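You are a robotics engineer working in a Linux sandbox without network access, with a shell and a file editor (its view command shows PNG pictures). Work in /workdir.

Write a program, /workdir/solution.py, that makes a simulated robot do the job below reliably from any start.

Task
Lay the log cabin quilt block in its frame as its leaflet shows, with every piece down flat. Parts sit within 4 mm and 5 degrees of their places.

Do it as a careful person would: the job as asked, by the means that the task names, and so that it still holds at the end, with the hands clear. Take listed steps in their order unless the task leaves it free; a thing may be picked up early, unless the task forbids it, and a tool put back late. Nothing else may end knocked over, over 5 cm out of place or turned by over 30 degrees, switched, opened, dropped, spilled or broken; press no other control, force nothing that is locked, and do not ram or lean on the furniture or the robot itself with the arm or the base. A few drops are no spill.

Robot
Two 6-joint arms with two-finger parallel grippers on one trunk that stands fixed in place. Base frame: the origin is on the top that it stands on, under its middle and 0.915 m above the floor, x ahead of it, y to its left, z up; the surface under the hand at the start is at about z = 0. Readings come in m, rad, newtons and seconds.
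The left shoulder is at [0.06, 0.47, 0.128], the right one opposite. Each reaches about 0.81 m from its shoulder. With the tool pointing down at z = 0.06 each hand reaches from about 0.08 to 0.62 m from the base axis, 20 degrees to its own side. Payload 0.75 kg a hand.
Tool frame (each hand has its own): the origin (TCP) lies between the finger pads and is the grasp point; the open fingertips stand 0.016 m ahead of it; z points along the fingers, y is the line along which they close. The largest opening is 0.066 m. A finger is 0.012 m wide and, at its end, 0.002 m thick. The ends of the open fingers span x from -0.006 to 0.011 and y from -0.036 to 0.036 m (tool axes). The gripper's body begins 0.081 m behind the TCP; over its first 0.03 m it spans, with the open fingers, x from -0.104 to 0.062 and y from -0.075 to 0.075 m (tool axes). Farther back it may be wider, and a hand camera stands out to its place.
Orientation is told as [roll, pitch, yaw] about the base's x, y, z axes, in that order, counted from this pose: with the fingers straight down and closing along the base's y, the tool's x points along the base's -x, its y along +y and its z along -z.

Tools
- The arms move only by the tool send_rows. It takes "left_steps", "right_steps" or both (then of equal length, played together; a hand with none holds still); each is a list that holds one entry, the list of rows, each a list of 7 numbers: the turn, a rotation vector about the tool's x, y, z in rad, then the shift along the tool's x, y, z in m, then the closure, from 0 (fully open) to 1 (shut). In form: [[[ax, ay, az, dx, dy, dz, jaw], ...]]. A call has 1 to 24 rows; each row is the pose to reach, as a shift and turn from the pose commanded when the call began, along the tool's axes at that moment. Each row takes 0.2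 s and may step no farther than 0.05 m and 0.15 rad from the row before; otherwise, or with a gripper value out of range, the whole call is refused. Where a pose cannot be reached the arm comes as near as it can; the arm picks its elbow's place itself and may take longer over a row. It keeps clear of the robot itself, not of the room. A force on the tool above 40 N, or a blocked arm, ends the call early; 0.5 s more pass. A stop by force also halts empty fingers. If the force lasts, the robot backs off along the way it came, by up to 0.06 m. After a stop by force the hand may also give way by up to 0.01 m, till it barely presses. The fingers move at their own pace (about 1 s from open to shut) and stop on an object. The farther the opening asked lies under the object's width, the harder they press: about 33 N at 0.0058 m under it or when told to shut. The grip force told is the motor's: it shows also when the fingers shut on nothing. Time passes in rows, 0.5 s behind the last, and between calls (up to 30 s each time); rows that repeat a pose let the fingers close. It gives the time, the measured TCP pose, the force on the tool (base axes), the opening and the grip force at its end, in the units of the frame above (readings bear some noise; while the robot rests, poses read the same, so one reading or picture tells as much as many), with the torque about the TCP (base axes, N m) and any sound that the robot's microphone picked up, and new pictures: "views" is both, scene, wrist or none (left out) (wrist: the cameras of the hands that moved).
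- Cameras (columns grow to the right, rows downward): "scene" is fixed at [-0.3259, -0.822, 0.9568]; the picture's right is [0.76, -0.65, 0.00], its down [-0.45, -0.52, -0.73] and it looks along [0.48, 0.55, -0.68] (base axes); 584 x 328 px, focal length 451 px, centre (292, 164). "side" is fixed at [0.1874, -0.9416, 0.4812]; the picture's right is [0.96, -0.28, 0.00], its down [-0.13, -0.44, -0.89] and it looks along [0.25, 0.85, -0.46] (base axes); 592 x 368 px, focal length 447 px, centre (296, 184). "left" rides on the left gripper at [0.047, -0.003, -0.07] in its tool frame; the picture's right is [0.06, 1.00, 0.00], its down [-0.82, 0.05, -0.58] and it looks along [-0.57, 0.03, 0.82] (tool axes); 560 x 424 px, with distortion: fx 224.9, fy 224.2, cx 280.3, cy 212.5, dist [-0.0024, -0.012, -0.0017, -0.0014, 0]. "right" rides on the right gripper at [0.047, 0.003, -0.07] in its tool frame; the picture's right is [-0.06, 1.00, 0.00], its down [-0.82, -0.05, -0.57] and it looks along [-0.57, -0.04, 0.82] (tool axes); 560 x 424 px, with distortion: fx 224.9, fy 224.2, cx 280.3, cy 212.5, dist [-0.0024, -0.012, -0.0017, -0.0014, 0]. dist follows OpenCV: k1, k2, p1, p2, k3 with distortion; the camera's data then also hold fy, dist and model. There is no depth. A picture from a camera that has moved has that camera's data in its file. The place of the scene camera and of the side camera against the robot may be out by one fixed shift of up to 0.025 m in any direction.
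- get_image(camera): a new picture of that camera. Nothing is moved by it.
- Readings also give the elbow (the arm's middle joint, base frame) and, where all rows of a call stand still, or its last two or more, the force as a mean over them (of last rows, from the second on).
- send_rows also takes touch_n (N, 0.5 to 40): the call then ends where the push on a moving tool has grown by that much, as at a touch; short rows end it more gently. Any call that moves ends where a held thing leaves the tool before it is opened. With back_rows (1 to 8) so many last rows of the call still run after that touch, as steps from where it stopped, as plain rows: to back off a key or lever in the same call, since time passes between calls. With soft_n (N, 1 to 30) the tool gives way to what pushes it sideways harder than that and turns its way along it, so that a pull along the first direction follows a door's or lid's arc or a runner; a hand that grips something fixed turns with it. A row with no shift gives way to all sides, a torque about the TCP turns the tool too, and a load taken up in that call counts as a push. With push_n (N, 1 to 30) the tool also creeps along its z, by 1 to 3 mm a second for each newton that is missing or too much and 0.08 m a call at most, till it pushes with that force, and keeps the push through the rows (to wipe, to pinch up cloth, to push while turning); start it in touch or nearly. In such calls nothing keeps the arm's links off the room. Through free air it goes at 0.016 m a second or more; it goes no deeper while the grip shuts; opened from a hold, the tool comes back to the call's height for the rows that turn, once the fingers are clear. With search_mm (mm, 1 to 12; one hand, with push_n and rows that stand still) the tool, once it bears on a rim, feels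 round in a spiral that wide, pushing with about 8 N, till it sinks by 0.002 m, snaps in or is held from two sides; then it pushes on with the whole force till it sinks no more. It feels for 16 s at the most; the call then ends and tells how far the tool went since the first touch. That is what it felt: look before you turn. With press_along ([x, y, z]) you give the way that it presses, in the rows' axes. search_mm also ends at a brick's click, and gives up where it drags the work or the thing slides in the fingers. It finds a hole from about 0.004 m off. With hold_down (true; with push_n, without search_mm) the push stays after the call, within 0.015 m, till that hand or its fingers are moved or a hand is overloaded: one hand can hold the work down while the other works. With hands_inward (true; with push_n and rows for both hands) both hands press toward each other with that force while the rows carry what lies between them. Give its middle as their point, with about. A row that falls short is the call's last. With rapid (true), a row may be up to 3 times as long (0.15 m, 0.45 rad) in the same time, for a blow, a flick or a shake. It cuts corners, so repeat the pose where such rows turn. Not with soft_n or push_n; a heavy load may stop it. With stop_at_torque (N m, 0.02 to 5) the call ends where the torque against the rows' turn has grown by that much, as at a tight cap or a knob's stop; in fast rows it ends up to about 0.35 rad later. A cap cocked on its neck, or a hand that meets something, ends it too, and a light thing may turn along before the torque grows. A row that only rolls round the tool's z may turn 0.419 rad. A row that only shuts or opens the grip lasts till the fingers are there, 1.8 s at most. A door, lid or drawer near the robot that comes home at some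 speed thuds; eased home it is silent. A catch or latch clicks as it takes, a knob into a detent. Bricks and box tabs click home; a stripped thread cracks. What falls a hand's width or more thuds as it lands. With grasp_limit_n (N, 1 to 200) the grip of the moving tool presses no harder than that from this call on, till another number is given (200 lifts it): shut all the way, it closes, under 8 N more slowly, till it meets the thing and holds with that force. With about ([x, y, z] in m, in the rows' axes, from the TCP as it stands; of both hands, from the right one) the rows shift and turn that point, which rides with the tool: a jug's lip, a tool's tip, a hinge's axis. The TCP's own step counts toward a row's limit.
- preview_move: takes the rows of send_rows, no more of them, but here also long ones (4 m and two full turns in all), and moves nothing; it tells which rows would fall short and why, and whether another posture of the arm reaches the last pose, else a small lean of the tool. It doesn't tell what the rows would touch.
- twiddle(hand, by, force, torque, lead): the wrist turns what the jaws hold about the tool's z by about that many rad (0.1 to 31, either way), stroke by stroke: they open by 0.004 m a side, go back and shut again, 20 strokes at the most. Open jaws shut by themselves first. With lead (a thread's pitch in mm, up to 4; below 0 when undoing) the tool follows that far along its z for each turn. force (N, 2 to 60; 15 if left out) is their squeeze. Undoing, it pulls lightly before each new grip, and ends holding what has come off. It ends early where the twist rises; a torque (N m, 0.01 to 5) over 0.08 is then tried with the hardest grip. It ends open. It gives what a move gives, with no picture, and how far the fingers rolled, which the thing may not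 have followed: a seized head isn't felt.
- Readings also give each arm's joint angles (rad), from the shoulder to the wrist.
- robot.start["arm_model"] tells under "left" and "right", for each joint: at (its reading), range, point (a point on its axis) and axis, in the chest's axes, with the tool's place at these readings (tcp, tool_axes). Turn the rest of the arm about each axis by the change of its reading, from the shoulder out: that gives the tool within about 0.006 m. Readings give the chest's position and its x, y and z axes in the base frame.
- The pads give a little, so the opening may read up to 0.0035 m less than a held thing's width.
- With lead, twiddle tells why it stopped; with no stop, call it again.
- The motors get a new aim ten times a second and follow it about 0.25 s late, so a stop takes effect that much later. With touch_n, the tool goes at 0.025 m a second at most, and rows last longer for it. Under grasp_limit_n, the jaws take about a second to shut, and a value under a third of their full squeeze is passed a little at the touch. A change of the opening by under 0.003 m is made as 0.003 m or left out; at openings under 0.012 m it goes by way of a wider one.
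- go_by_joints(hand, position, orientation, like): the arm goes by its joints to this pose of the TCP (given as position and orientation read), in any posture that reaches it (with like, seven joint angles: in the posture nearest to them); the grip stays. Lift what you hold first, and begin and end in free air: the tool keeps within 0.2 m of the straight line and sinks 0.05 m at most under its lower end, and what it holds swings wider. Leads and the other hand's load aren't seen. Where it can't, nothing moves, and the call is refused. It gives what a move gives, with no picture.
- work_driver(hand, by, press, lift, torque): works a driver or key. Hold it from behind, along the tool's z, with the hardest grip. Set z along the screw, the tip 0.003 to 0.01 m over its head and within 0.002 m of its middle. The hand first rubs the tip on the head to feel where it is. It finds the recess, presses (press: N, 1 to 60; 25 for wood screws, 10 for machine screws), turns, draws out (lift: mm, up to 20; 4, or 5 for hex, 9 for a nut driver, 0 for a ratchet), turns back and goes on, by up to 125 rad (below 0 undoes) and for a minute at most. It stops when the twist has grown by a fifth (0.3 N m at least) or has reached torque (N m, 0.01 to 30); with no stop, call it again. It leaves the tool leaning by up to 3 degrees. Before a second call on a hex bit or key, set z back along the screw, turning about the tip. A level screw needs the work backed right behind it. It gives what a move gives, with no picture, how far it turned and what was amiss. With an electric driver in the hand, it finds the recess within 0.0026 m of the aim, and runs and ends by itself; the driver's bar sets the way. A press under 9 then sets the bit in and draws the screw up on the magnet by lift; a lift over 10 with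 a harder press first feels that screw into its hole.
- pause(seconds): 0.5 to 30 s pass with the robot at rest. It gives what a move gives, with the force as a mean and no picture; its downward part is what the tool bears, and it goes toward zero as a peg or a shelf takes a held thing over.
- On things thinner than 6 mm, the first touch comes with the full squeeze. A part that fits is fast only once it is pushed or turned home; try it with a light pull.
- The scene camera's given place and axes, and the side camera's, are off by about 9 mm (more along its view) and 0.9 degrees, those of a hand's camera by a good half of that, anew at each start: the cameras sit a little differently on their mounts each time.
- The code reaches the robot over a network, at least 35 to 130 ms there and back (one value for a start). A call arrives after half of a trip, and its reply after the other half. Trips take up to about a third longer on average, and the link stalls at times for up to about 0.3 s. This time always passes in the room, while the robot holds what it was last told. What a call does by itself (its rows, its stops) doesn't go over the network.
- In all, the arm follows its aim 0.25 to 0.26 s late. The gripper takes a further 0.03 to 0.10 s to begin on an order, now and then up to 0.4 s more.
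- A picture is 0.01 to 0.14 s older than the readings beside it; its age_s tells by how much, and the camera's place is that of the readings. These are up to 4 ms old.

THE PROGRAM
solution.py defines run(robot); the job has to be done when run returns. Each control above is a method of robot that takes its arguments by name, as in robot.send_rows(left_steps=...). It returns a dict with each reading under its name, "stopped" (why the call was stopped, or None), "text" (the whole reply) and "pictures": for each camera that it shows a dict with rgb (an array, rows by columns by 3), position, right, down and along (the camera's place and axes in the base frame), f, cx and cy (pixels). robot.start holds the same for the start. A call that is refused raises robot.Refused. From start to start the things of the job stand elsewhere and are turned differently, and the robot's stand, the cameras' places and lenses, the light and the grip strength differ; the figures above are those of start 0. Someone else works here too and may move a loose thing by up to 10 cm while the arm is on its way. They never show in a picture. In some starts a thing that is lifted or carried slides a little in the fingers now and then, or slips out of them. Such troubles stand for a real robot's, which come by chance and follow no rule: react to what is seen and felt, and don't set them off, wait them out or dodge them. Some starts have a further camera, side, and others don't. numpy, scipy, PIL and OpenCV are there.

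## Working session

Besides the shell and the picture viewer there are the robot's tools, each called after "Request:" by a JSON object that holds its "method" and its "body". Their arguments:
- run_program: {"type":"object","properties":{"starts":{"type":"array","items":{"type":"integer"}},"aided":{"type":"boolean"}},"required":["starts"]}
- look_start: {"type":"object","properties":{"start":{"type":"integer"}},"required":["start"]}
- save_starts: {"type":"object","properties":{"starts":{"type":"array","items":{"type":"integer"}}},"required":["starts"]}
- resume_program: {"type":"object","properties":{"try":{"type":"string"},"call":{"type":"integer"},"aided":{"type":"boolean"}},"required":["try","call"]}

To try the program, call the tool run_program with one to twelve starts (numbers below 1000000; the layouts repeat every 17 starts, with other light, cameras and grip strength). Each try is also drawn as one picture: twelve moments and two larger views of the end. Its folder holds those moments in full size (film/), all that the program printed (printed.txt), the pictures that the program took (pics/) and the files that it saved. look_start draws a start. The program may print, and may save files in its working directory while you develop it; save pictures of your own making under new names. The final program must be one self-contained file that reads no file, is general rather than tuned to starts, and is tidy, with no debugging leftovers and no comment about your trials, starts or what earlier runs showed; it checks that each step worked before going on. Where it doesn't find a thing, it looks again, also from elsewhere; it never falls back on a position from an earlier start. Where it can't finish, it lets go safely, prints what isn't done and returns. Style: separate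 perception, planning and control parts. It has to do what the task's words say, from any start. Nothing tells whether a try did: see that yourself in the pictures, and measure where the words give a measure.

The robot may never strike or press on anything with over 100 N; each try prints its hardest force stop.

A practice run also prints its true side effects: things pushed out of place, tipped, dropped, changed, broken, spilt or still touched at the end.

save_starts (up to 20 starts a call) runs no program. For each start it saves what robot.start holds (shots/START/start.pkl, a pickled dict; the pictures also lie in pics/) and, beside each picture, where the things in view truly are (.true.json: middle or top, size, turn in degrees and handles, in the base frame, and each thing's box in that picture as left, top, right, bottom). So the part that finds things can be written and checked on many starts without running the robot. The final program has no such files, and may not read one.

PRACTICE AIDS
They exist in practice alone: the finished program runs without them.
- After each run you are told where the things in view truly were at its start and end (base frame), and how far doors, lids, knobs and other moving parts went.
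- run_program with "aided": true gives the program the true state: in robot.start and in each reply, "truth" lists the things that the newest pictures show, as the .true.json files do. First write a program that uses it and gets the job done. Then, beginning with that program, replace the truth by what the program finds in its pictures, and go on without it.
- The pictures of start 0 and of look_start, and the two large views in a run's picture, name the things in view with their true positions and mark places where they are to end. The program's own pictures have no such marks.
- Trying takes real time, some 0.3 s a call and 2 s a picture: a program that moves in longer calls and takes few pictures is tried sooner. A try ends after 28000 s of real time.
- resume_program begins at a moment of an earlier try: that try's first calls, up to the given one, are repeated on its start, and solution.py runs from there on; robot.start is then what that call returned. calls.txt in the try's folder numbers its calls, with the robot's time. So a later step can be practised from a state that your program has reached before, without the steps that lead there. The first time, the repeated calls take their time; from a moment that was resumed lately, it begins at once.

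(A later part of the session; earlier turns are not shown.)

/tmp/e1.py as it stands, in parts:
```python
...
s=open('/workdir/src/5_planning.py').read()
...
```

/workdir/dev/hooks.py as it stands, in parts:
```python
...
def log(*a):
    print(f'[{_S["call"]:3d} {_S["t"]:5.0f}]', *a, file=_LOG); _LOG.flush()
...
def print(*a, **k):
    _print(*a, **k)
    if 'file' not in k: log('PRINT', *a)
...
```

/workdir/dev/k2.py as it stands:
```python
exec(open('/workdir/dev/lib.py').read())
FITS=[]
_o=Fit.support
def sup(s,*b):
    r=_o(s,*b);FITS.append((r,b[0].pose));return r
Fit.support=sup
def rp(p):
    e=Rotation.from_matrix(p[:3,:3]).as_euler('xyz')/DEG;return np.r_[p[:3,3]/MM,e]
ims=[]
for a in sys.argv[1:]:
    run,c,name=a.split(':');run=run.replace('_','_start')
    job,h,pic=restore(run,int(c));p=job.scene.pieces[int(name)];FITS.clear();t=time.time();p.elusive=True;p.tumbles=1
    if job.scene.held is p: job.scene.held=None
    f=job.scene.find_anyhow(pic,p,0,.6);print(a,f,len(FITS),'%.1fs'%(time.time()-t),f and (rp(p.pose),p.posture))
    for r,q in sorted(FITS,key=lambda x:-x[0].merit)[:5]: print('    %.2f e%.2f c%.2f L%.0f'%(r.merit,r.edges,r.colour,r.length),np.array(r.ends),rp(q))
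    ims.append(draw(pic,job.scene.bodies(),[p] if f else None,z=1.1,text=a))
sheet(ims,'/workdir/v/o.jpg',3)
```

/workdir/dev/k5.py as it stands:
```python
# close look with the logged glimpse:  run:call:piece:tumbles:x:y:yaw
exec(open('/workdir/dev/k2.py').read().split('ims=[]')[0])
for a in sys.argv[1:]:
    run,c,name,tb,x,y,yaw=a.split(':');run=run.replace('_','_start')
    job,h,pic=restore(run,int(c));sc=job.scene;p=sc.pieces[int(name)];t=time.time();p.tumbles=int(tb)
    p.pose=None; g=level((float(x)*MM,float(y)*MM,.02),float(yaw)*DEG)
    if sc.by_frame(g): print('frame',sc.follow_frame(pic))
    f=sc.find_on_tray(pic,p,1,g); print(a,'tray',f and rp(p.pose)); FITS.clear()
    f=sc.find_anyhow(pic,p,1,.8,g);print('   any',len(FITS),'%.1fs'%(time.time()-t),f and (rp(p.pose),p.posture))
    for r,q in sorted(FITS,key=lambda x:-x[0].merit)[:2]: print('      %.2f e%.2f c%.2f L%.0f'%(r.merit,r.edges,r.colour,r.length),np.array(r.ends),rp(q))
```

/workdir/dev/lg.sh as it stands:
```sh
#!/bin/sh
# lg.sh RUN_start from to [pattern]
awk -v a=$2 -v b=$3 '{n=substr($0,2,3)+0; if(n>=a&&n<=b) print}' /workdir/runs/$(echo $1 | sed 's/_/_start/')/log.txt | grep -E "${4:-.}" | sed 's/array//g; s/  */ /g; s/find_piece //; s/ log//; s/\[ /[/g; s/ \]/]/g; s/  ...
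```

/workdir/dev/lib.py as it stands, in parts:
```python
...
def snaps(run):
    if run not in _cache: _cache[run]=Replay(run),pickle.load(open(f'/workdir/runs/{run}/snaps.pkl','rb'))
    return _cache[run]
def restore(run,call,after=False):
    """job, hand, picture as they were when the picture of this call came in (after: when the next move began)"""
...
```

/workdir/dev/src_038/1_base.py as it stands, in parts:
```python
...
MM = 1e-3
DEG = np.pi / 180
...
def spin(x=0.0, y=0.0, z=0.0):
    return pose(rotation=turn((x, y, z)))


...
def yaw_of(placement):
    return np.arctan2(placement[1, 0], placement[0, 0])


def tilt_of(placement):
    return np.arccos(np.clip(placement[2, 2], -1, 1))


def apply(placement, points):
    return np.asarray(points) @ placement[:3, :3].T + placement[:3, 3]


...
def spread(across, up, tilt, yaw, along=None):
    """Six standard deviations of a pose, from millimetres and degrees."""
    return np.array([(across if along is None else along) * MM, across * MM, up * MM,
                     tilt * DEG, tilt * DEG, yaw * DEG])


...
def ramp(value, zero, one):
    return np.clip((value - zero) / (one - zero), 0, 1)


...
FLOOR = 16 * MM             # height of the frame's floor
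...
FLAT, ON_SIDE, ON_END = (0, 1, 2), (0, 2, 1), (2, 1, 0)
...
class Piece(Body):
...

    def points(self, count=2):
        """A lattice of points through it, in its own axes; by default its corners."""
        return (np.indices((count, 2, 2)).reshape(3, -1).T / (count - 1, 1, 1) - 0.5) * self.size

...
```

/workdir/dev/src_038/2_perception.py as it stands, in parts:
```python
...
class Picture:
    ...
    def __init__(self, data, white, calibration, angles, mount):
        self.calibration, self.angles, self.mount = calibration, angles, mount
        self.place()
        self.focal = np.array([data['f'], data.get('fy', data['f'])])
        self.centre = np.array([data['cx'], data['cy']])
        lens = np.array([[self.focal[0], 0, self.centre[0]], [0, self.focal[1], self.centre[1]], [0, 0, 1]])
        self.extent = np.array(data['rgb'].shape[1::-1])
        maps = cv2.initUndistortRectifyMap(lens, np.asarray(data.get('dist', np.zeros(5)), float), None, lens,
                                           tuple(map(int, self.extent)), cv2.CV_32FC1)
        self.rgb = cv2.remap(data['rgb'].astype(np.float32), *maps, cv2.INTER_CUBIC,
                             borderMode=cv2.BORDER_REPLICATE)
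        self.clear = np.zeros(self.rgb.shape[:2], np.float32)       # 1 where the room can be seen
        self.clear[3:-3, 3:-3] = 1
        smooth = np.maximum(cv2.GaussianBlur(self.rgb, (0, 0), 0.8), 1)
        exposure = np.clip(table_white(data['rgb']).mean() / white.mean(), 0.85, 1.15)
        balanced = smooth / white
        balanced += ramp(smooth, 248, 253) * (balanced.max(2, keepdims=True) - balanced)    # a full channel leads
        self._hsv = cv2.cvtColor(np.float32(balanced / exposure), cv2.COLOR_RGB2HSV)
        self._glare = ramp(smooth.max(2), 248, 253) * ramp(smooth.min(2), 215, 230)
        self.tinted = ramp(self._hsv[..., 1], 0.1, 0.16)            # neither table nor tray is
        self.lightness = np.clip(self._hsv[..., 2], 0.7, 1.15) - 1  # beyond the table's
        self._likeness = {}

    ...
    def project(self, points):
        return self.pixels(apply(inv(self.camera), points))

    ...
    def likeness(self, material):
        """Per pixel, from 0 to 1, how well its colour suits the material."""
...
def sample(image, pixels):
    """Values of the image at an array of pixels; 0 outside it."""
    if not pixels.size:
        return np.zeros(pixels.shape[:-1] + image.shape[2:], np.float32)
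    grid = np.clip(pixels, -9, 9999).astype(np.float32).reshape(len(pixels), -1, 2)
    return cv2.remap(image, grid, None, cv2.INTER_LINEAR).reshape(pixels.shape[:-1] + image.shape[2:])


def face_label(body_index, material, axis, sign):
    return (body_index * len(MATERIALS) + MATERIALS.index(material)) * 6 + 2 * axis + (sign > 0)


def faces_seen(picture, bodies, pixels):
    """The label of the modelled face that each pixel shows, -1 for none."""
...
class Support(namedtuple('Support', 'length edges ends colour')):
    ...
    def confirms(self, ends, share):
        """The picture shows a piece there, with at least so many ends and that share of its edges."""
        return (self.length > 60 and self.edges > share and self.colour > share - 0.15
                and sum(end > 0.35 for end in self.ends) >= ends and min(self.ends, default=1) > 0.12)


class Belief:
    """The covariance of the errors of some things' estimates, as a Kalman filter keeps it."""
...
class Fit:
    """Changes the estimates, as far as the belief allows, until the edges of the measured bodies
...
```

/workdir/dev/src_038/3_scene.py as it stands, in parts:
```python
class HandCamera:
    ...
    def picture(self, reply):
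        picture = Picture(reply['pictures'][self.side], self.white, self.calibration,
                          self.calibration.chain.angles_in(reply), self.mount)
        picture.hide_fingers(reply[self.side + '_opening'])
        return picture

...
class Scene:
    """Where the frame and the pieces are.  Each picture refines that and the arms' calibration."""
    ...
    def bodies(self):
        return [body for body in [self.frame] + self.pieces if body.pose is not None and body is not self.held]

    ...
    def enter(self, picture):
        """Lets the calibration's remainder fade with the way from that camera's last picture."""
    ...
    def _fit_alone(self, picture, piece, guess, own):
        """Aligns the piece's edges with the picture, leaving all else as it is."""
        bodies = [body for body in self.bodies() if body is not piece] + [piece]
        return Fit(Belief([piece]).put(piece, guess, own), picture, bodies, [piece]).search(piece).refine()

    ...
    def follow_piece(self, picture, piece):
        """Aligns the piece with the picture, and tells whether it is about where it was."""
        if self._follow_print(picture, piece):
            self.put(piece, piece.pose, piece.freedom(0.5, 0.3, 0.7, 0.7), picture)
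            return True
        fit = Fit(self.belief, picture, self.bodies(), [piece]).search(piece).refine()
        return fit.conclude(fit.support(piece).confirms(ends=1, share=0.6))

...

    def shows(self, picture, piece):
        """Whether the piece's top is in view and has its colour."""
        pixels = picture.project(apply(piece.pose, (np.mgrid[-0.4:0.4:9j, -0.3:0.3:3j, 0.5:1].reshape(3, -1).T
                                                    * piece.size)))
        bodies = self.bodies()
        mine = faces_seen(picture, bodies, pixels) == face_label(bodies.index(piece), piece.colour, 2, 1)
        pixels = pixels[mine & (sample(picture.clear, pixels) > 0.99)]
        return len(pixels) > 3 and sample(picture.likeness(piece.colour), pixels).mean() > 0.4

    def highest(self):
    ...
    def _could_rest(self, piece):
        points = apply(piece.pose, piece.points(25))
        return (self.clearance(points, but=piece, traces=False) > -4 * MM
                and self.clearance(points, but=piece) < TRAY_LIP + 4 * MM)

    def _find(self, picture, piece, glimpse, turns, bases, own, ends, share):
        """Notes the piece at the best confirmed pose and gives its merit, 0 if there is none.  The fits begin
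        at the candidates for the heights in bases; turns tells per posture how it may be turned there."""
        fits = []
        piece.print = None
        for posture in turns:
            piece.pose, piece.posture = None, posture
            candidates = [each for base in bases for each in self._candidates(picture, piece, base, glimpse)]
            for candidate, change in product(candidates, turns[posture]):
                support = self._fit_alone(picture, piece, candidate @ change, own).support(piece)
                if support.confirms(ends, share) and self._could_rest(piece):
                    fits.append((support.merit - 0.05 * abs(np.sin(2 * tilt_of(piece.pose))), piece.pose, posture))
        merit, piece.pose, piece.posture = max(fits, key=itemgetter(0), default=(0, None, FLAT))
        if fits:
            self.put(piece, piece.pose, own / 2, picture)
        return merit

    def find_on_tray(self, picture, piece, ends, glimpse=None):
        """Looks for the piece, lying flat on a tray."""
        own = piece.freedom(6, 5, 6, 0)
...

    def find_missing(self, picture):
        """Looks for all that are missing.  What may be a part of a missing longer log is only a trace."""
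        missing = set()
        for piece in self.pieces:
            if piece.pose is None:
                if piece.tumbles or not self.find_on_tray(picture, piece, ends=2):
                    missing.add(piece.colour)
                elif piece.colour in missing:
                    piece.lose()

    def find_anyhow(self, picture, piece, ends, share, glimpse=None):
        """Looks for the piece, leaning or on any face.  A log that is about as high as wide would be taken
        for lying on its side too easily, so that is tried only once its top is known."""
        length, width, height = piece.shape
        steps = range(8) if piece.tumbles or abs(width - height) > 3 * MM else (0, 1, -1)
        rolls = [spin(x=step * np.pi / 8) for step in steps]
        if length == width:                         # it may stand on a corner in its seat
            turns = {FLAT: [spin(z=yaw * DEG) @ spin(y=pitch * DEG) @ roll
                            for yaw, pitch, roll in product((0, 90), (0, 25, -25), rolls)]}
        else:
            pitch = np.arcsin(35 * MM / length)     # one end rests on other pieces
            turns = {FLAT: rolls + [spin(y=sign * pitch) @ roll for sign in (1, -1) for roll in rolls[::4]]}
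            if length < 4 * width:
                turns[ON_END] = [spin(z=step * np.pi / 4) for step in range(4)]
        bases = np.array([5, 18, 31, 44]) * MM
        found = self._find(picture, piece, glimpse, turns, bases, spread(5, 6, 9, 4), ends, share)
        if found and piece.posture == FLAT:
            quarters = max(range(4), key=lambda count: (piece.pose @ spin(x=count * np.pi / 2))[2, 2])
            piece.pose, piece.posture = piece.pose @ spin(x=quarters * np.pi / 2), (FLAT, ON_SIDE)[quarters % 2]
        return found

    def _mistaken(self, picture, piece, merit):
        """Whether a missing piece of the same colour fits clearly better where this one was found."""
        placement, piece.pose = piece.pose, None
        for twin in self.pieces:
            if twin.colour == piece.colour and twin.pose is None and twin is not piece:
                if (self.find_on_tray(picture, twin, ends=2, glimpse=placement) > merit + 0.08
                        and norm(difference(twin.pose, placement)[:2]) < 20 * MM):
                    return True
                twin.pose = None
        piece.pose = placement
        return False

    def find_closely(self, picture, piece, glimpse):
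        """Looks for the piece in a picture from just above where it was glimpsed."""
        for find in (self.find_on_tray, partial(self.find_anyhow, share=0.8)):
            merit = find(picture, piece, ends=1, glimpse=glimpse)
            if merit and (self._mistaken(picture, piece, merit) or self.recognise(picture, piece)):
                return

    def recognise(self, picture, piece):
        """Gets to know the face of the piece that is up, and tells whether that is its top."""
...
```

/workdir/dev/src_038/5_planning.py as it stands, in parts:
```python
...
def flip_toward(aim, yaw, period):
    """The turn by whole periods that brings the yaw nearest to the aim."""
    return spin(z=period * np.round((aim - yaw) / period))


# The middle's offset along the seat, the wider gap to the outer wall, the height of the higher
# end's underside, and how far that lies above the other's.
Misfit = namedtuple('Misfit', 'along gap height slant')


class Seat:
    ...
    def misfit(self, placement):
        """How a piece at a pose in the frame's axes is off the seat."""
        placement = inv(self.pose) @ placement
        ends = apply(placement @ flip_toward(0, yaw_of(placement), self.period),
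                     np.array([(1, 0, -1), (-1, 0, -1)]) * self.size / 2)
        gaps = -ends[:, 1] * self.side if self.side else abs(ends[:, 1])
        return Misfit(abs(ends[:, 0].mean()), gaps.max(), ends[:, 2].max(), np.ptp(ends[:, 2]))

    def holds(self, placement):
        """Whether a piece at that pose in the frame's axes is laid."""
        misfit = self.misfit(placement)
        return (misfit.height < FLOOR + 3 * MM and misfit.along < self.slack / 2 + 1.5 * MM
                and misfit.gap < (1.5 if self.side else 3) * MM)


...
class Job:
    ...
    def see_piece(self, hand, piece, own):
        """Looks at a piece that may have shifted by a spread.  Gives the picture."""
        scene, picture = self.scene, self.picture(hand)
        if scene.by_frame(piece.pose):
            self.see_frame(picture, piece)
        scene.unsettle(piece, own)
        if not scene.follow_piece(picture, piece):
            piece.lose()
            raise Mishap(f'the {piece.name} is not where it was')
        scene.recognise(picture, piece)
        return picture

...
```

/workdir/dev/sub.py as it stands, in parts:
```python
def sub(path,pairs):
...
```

```bash
cd /workdir; export OMP_NUM_THREADS=1; cat > /tmp/ed.py <<'EOF'
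exec(open('/workdir/dev/sub.py').read())
sub('2_perception.py',[
("""        self.tinted = ramp(self._hsv[..., 1], 0.1, 0.16)            # neither table nor tray is
""","""        self.saturation = self._hsv[..., 1].copy()
        self.tinted = ramp(self.saturation, 0.1, 0.16)              # neither table nor tray is
"""),
])
sub('1_base.py',[
("""    def points(self, count=2):
""","""    def name_faces(self):
        \"\"\"Makes the long face that is most nearly up its z.\"\"\"
        if self.posture == FLAT:
            quarters = max(range(4), key=lambda count: (self.pose @ spin(x=count * np.pi / 2))[2, 2])
            self.pose, self.posture = self.pose @ spin(x=quarters * np.pi / 2), (FLAT, ON_SIDE)[quarters % 2]

    def points(self, count=2):
"""),
])
sub('3_scene.py',[
("""    def shows(self, picture, piece):
        \"\"\"Whether the piece's top is in view and has its colour.\"\"\"
""","""    def _on_top(self, picture, piece, image):
        \"\"\"The image's mean over as much of the piece's top as is in view; 0 if that is next to nothing.\"\"\"
"""),
("""        return len(pixels) > 3 and sample(picture.likeness(piece.colour), pixels).mean() > 0.4
""","""        return sample(image, pixels).mean() if len(pixels) > 3 else 0

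    def shows(self, picture, piece):
        return self._on_top(picture, piece, picture.likeness(piece.colour)) > 0.4
"""),
("""    def _find(self, picture, piece, glimpse, turns, bases, own, ends, share):
""","""    def _wooden(self, picture, piece):
        \"\"\"The frame's floor looks like cream in the shade, but the face that is up is not in the shade.\"\"\"
        return piece.colour == 'cream' and self._on_top(picture, piece, picture.saturation) > 0.19

    def _find(self, picture, piece, glimpse, turns, bases, own, ends, share):
"""),
("""                support = self._fit_alone(picture, piece, candidate @ change, own).support(piece)
                if support.confirms(ends, share) and self._could_rest(piece):
                    fits.append((support.merit - 0.05 * abs(np.sin(2 * tilt_of(piece.pose))), piece.pose, posture))
""","""                piece.posture = posture
                support = self._fit_alone(picture, piece, candidate @ change, own).support(piece)
                piece.name_faces()
                if support.confirms(ends, share) and self._could_rest(piece) and not self._wooden(picture, piece):
                    leaning = abs(np.sin(2 * tilt_of(piece.pose)))
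                    fits.append((support.merit - 0.05 * leaning, piece.pose, piece.posture))
"""),
("""                if piece.tumbles or not self.find_on_tray(picture, piece, ends=2):
""","""                if piece.tumbles or not self.find_on_tray(picture, piece, ends=2) or self.mistaken(picture, piece):
"""),
("""        found = self._find(picture, piece, glimpse, turns, bases, spread(5, 6, 9, 4), ends, share)
        if found and piece.posture == FLAT:
            quarters = max(range(4), key=lambda count: (piece.pose @ spin(x=count * np.pi / 2))[2, 2])
            piece.pose, piece.posture = piece.pose @ spin(x=quarters * np.pi / 2), (FLAT, ON_SIDE)[quarters % 2]
        return found
""","""        return self._find(picture, piece, glimpse, turns, bases, spread(5, 6, 9, 4), ends, share)
"""),
("""    def _mistaken(self, picture, piece, merit):
        \"\"\"Whether a missing piece of the same colour fits clearly better where this one was found.\"\"\"
        placement, piece.pose = piece.pose, None
""","""    def mistaken(self, picture, piece):
        \"\"\"Whether a missing piece of the same colour fits clearly better there; that one is then noted instead.\"\"\"
        merit = Fit(Belief([piece]), picture, self.bodies(), [piece]).support(piece).merit
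        placement, piece.pose = piece.pose, None
"""),
("""            merit = find(picture, piece, ends=1, glimpse=glimpse)
            if merit and (self._mistaken(picture, piece, merit) or self.recognise(picture, piece)):
                return
""","""            found = find(picture, piece, ends=1, glimpse=glimpse)
            if found and (self.mistaken(picture, piece) or self.recognise(picture, piece)):
                return
"""),
])
sub('5_planning.py',[
("""        if not scene.follow_piece(picture, piece):
""","""        if not scene.follow_piece(picture, piece) or (piece.top is None and scene.mistaken(picture, piece)):
"""),
("""# The middle's offset along the seat, the wider gap to the outer wall, the height of the higher
# end's underside, and how far that lies above the other's.
Misfit = namedtuple('Misfit', 'along gap height slant')
""","""# The middle's offset along the seat, the wider gap to the outer wall, the angle to that wall, the
# height of the higher end's underside, and how far that lies above the other's.
Misfit = namedtuple('Misfit', 'along gap skew height slant')
"""),
("""        ends = apply(placement @ flip_toward(0, yaw_of(placement), self.period),
                     np.array([(1, 0, -1), (-1, 0, -1)]) * self.size / 2)
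""","""        placement = placement @ flip_toward(0, yaw_of(placement), self.period)
        ends = apply(placement, np.array([(1, 0, -1), (-1, 0, -1)]) * self.size / 2)
"""),
("""        return Misfit(abs(ends[:, 0].mean()), gaps.max(), ends[:, 2].max(), np.ptp(ends[:, 2]))
""","""        return Misfit(abs(ends[:, 0].mean()), gaps.max(), abs(yaw_of(placement)), ends[:, 2].max(), np.ptp(ends[:, 2]))
"""),
("""                and misfit.gap < (1.5 if self.side else 3) * MM)
""","""                and misfit.gap < (1.5 if self.side else 3) * MM and misfit.skew < 4 * DEG)
"""),
])
EOF
python3 /tmp/ed.py; awk 'length>120{print FILENAME": "FNR}' src/*.py
cat > dev/p3.py <<'EOF'
# find_missing on all survey pictures, with what mistaken() saw
exec(open('/workdir/dev/lib.py').read())
_m=Scene.mistaken
def m(s,pic,p):
    merit=Fit(Belief([p]),pic,s.bodies(),[p]).support(p).merit
    r=_m(s,pic,p)
    if r: print('   MISTAKEN',p.name,'%.2f'%merit)
    return r
Scene.mistaken=m
for run in sys.argv[1:]:
    rb,ss=snaps(run); lines=open(f'/workdir/runs/{run}/log.txt').read().split('\n')
    import re
    calls=sorted({int(re.match(r'\[\s*(\d+)',l)[1]) for l in lines if 'find_on_tray' in l and "'ends': 2" in l})
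    out=[]
    for c in calls:
        if (c,False) not in ss: continue
        job,h,pic=restore(run,c); sc=job.scene; sc.enter(pic)
        before=[p.pose is not None for p in sc.pieces]
        sc.find_missing(pic)
        new={i for i,p in enumerate(sc.pieces) if p.pose is not None and not before[i]}
        old={i for i,b in enumerate(ss[c,True]['bodies'][1:]) if b[0] is not None and not before[i]} if (c,True) in ss else None
        out.append((c,len(new),'' if new==old else (new-(old or set()),(old or set())-new)))
    print(run,out,flush=True)
EOF
(python3 dev/p3.py 039_start300 039_start316 039_start317 037_start82 037_start200 037_start201 > /tmp/a.txt 2>&1 &) ; python3 dev/p3.py 037_start20{2,3,4,5,6,7,9}; sleep 15; cat /tmp/a.txt
```

```text
037_start202 [(11, 8, ''), (19, 5, ''), (297, 0, '')]
037_start203 [(11, 8, ''), (19, 5, '')]
037_start204 [(11, 7, ''), (19, 5, ''), (413, 1, '')]
037_start205 [(11, 8, ''), (19, 5, ''), (36, 2, ''), (49, 2, ({0, 1}, set())), (82, 1, ''), (370, 2, ({8}, set())), (397, 2, ''), (489, 1, '')]
037_start206 [(11, 8, ''), (19, 5, ''), (35, 1, ({0}, set())), (63, 4, ''), (211, 6, ({4}, set())), (230, 1, ({4}, set())), (259, 2, ''), (319, 1, ''), (337, 2, ({7}, set())), (376, 1, ''), (411, 1, ''), (444, 1, ''), (525, 2, '')]
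037_start207 [(11, 5, ''), (19, 4, ''), (173, 2, ''), (285, 4, ({7}, set())), (371, 2, ''), (387, 1, ''), (464, 1, '')]
037_start209 [(11, 7, ''), (19, 2, ''), (36, 2, ''), (49, 2, ({0, 1}, set())), (77, 1, ''), (93, 1, ({1}, set())), (137, 1, ''), (333, 2, ({7}, set())), (473, 1, '')]
   MISTAKEN long cream log 1.24
039_start300 [(11, 5, ''), (19, 5, ({11}, {10})), (267, 2, ''), (343, 0, ''), (347, 0, ''), (355, 0, ''), (359, 0, ''), (361, 0, (set(), {11})), (489, 1, '')]
039_start316 [(11, 8, ''), (19, 4, ''), (178, 1, ''), (228, 2, ''), (253, 3, '')]
   MISTAKEN long cream log 1.31
039_start317 [(11, 5, ''), (19, 5, ({11}, {10})), (258, 2, ''), (323, 0, ''), (327, 0, ''), (329, 0, (set(), {11}))]
037_start82 [(11, 7, ''), (19, 5, ''), (140, 1, ''), (323, 1, '')]
037_start200 [(11, 7, ''), (19, 4, ''), (117, 1, ''), (215, 3, ''), (360, 1, '')]
037_start201 [(11, 8, ''), (19, 5, ''), (407, 2, ({8}, set())), (470, 1, ''), (519, 1, '')]
```

```bash
cd /workdir; export OMP_NUM_THREADS=1; cat > dev/p4.py <<'EOF'
exec(open('/workdir/dev/k2.py').read().split('ims=[]')[0])
for run,c in (('039_start300',326),('039_start317',308)):
    job,h,pic=restore(run,c,True); sc=job.scene; p=sc.pieces[10]
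    print(run,c,'merit',Fit(Belief([p]),pic,sc.bodies(),[p]).support(p).merit,sc.mistaken(pic,p),sc.pieces[11].pose is not None and rp(sc.pieces[11].pose))
# wood saturation in the hole, at the checks of the long cream
import re
for d in sorted(glob.glob('/workdir/runs/03[79]*/snaps.pkl')):
    run=d.split('/')[-2]; lines=open(f'/workdir/runs/{run}/log.txt').read().split('\n'); rb,ss=snaps(run); out=[]
    for l in lines:
        m=re.match(r'\[\s*(\d+) .*\] CHECK \w+ (long cream|short green)',l)
        if not m: continue
        c=next(c for c,a in sorted(ss) if a and c>int(m[1]))
        job,h,pic=restore(run,c,True); sc=job.scene
        px=pic.project(apply(sc.frame.pose,np.mgrid[-.02:.02:9j,-.02:.02:9j,FLOOR:1].reshape(3,-1).T))
        px=px[(faces_seen(pic,sc.bodies(),px)==face_label(0,'wood',2,1))&(sample(pic.clear,px)>.99)]
        if len(px)>3: out.append(np.r_[np.median(sample(pic._hsv,px),0),sample(pic.likeness('cream'),px).mean()].round(2))
    print(run,*out)
EOF
(python3 dev/p4.py > /tmp/a.txt 2>&1 &) ; python3 dev/k2.py 039_316:352:11 039_316:374:11 039_316:382:11 039_316:398:11 | grep -v '^    '; python3 dev/k5.py 039_316:354:11:0:224.7:-57:2 039_316:376:11:0:221:-57:-1 039_316:400:11:0:215:-57:0 | grep -v '^      '; cat /tmp/a.txt
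```

```text
039_316:352:11 0.9298544008148979 192 7.0s (array([ 331.981, -134.296,   59.688,  -42.727,    0.039,  -89.416]), (0, 1, 2))
039_316:374:11 0.8834871612890968 192 6.8s (array([ 163.334, -199.327,   23.098,  -11.937,    0.881,   -3.002]), (0, 2, 1))
039_316:382:11 0.9894302758955617 192 6.3s (array([ 355.827, -137.786,   28.921,  -41.236,   -1.057,  -89.762]), (0, 1, 2))
039_316:398:11 0 192 6.5s 0
frame True
039_316:354:11:0:224.7:-57:2 tray 0
   any 128 5.3s 0
frame True
039_316:376:11:0:221:-57:-1 tray 0
   any 128 5.6s 0
frame True
039_316:400:11:0:215:-57:0 tray 0
   any 128 5.4s 0
039_start300 326 merit 0.9964058016898745 True [151.942 250.615  19.425   0.      0.     -5.277]
039_start317 308 merit 1.0988470477821877 True [152.456 250.501  19.606   0.      0.     -5.255]
037_start200 [38.45  0.23  0.91  0.53] [35.62  0.24  0.89  0.69]
037_start201 [37.71  0.22  0.89  0.56] [35.77  0.24  0.85  0.69]
037_start202
037_start203 [39.98  0.25  0.96  0.45] [37.49  0.29  0.87  0.69]
037_start204 [38.88  0.21  0.95  0.47] [37.77  0.18  0.91  0.59]
037_start205 [39.86  0.19  0.98  0.42] [37.6   0.21  0.87  0.65]
037_start206 [38.7   0.29  0.87  0.59] [35.24  0.3   0.85  0.74]
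037_start207 [40.84  0.22  1.03  0.41] [37.95  0.25  0.9   0.73]
037_start209 [36.93  0.29  0.84  0.52] [35.02  0.28  0.89  0.61]
037_start82 [36.35  0.28  0.81  0.55] [34.25  0.28  0.8   0.61]
039_start300 [39.73  0.3   0.91  0.39]
039_start316 [38.33  0.25  0.95  0.44] [35.39  0.27  0.9   0.57]
039_start317 [41.23  0.2   0.92  0.51]
```

```bash
cd /workdir; export OMP_NUM_THREADS=1; cat > /tmp/ed.py <<'EOF'
exec(open('/workdir/dev/sub.py').read())
sub('2_perception.py',[
("""        self.saturation = self._hsv[..., 1].copy()
        self.tinted = ramp(self.saturation, 0.1, 0.16)              # neither table nor tray is
""","""        self.tinted = ramp(self._hsv[..., 1], 0.1, 0.16)            # neither table nor tray is
"""),
])
sub('3_scene.py',[("self._on_top(picture, piece, picture.saturation) > 0.19","self._on_top(picture, piece, picture.tinted) > 0.75")])
EOF
python3 /tmp/ed.py; python3 dev/k5.py 039_316:354:11:0:224.7:-57:2 039_316:400:11:0:215:-57:0 037_203:400:11:1:220:0:0 | grep -v '^      '; W=200 dev/lg.sh 037_203 396 400 "cream"; cat dev/build.sh; cat dev/extra.py; dev/build.sh; timeout 500 python3 dev/smoke.py 039_start312 2>&1 | tail -5
```

```text
frame True
039_316:354:11:0:224.7:-57:2 tray 0
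   any 128 5.5s 0
frame True
039_316:400:11:0:215:-57:0 tray 0
   any 128 5.3s 0
frame True
037_203:400:11:1:220:0:0 tray 0
   any 64 3.2s 0
[396 719] find_on_tray e1 short cream False False
[396 719] find_anyhow e1 short cream False False
[398 730] find_anyhow e0 short cream True (([243.7, -75.9, 45.5]), ([-41.1, -13.7, -12.8]), 'frame', '', 1)
[400 741] find_on_tray e1 short cream False False
[400 741] find_anyhow e1 short cream True (([243.4, -76.2, 44.9]), ([-43.4, -20.6, -10.3]), 'frame', '', 1)
[400 741] print short cream top [0.14, 0.22] None
[400 741] print short cream top [0.61, 0.61] [0.1 -0.8 -0.8 1.2 7.2 -4.5]
[400 741] PICK right short cream
#!/bin/sh
cd /workdir && cat src/[0-9]_*.py > solution.py
[ "$1" = final ] || cat dev/hooks.py >> solution.py
[ -f dev/extra.py ] && [ "$1" != final ] && cat dev/extra.py >> solution.py
python3 -m py_compile solution.py && rm -rf __pycache__ && wc -l solution.py
2153 solution.py
The quilt block is laid.
/tmp/tmpw_jnd0fx 392 392
```

```bash
cd /workdir; export OMP_NUM_THREADS=1; for r in "037_200 390 394" "037_205 459 463" "037_206 601 605" "037_82 434 438"; do W=200 dev/lg.sh $r "find_anyhow.*True"; done; python3 dev/k5.py 037_203:400:11:1:243.7:-75.9:-12.8 | grep -v '^      '
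```

```text
[392 687] find_anyhow e0 short cream True (([325.1, -86., 38.]), ([-0.6, 0.3, 85.6]), 'frame', 'END', 1)
[394 702] find_anyhow e1 short cream True (([323.8, -85.3, 48.]), ([1.3, -9.8, 85.1]), 'frame', 'END', 1)
[461 831] find_anyhow e0 long cream True (([281.9, -169.3, 53.7]), ([0.2, -0.4, -6.8]), 'frame', '', 1)
[463 843] find_anyhow e1 long cream True (([281.9, -168.9, 53.8]), ([0.3, -0.2, -6.9]), 'frame', '', 1)
[603 1239] find_anyhow e0 short cream True (([211.8, -130.3, 39.7]), ([-4.3, 3.1, 101.5]), 'frame', 'END', 1)
[605 1254] find_anyhow e1 short cream True (([209.4, -128.8, 41.4]), ([-0.6, -0.3, 99.4]), 'frame', 'END', 1)
[436 791] find_anyhow e0 long cream True (([352.8, -257.4, 19.]), ([-37.9, 2., 10.]), 1)
[438 802] find_anyhow e1 long cream True (([353., -257., 19.6]), ([-38.3, 2.2, 10.1]), 1)
frame True
037_203:400:11:1:243.7:-75.9:-12.8 tray 0
   any 132 6.0s (array([242.619, -74.56 ,  45.615,  37.221, -18.259, -12.11 ]), (0, 1, 2))
```

```bash
cd /workdir; export OMP_NUM_THREADS=1; python3 dev/k5.py 037_200:394:11:1:325:-86:85.6 037_205:463:10:1:282:-169:-7 037_206:605:11:1:212:-130:101 037_82:438:10:1:353:-257:10 | grep -v '^      '; cp -r src dev/src_040
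```

```text
frame True
037_200:394:11:1:325:-86:85.6 tray 0
   any 100 4.4s (array([323.63 , -85.416,  48.694,   1.616, -10.072,  85.687]), (2, 1, 0))
frame True
037_205:463:10:1:282:-169:-7 tray 0
   any 140 6.0s (array([ 281.895, -168.938,   53.785,    0.298,   -0.233,   -6.9  ]), (0, 1, 2))
frame True
037_206:605:11:1:212:-130:101 tray 0
   any 128 5.3s (array([ 209.231, -127.951,   40.244,    0.294,    1.489,  -80.61 ]), (2, 1, 0))
frame True
037_82:438:10:1:353:-257:10 tray 0
   any 200 7.9s (array([ 352.952, -256.969,   19.565,  -38.313,    2.206,   10.129]), (0, 1, 2))
```

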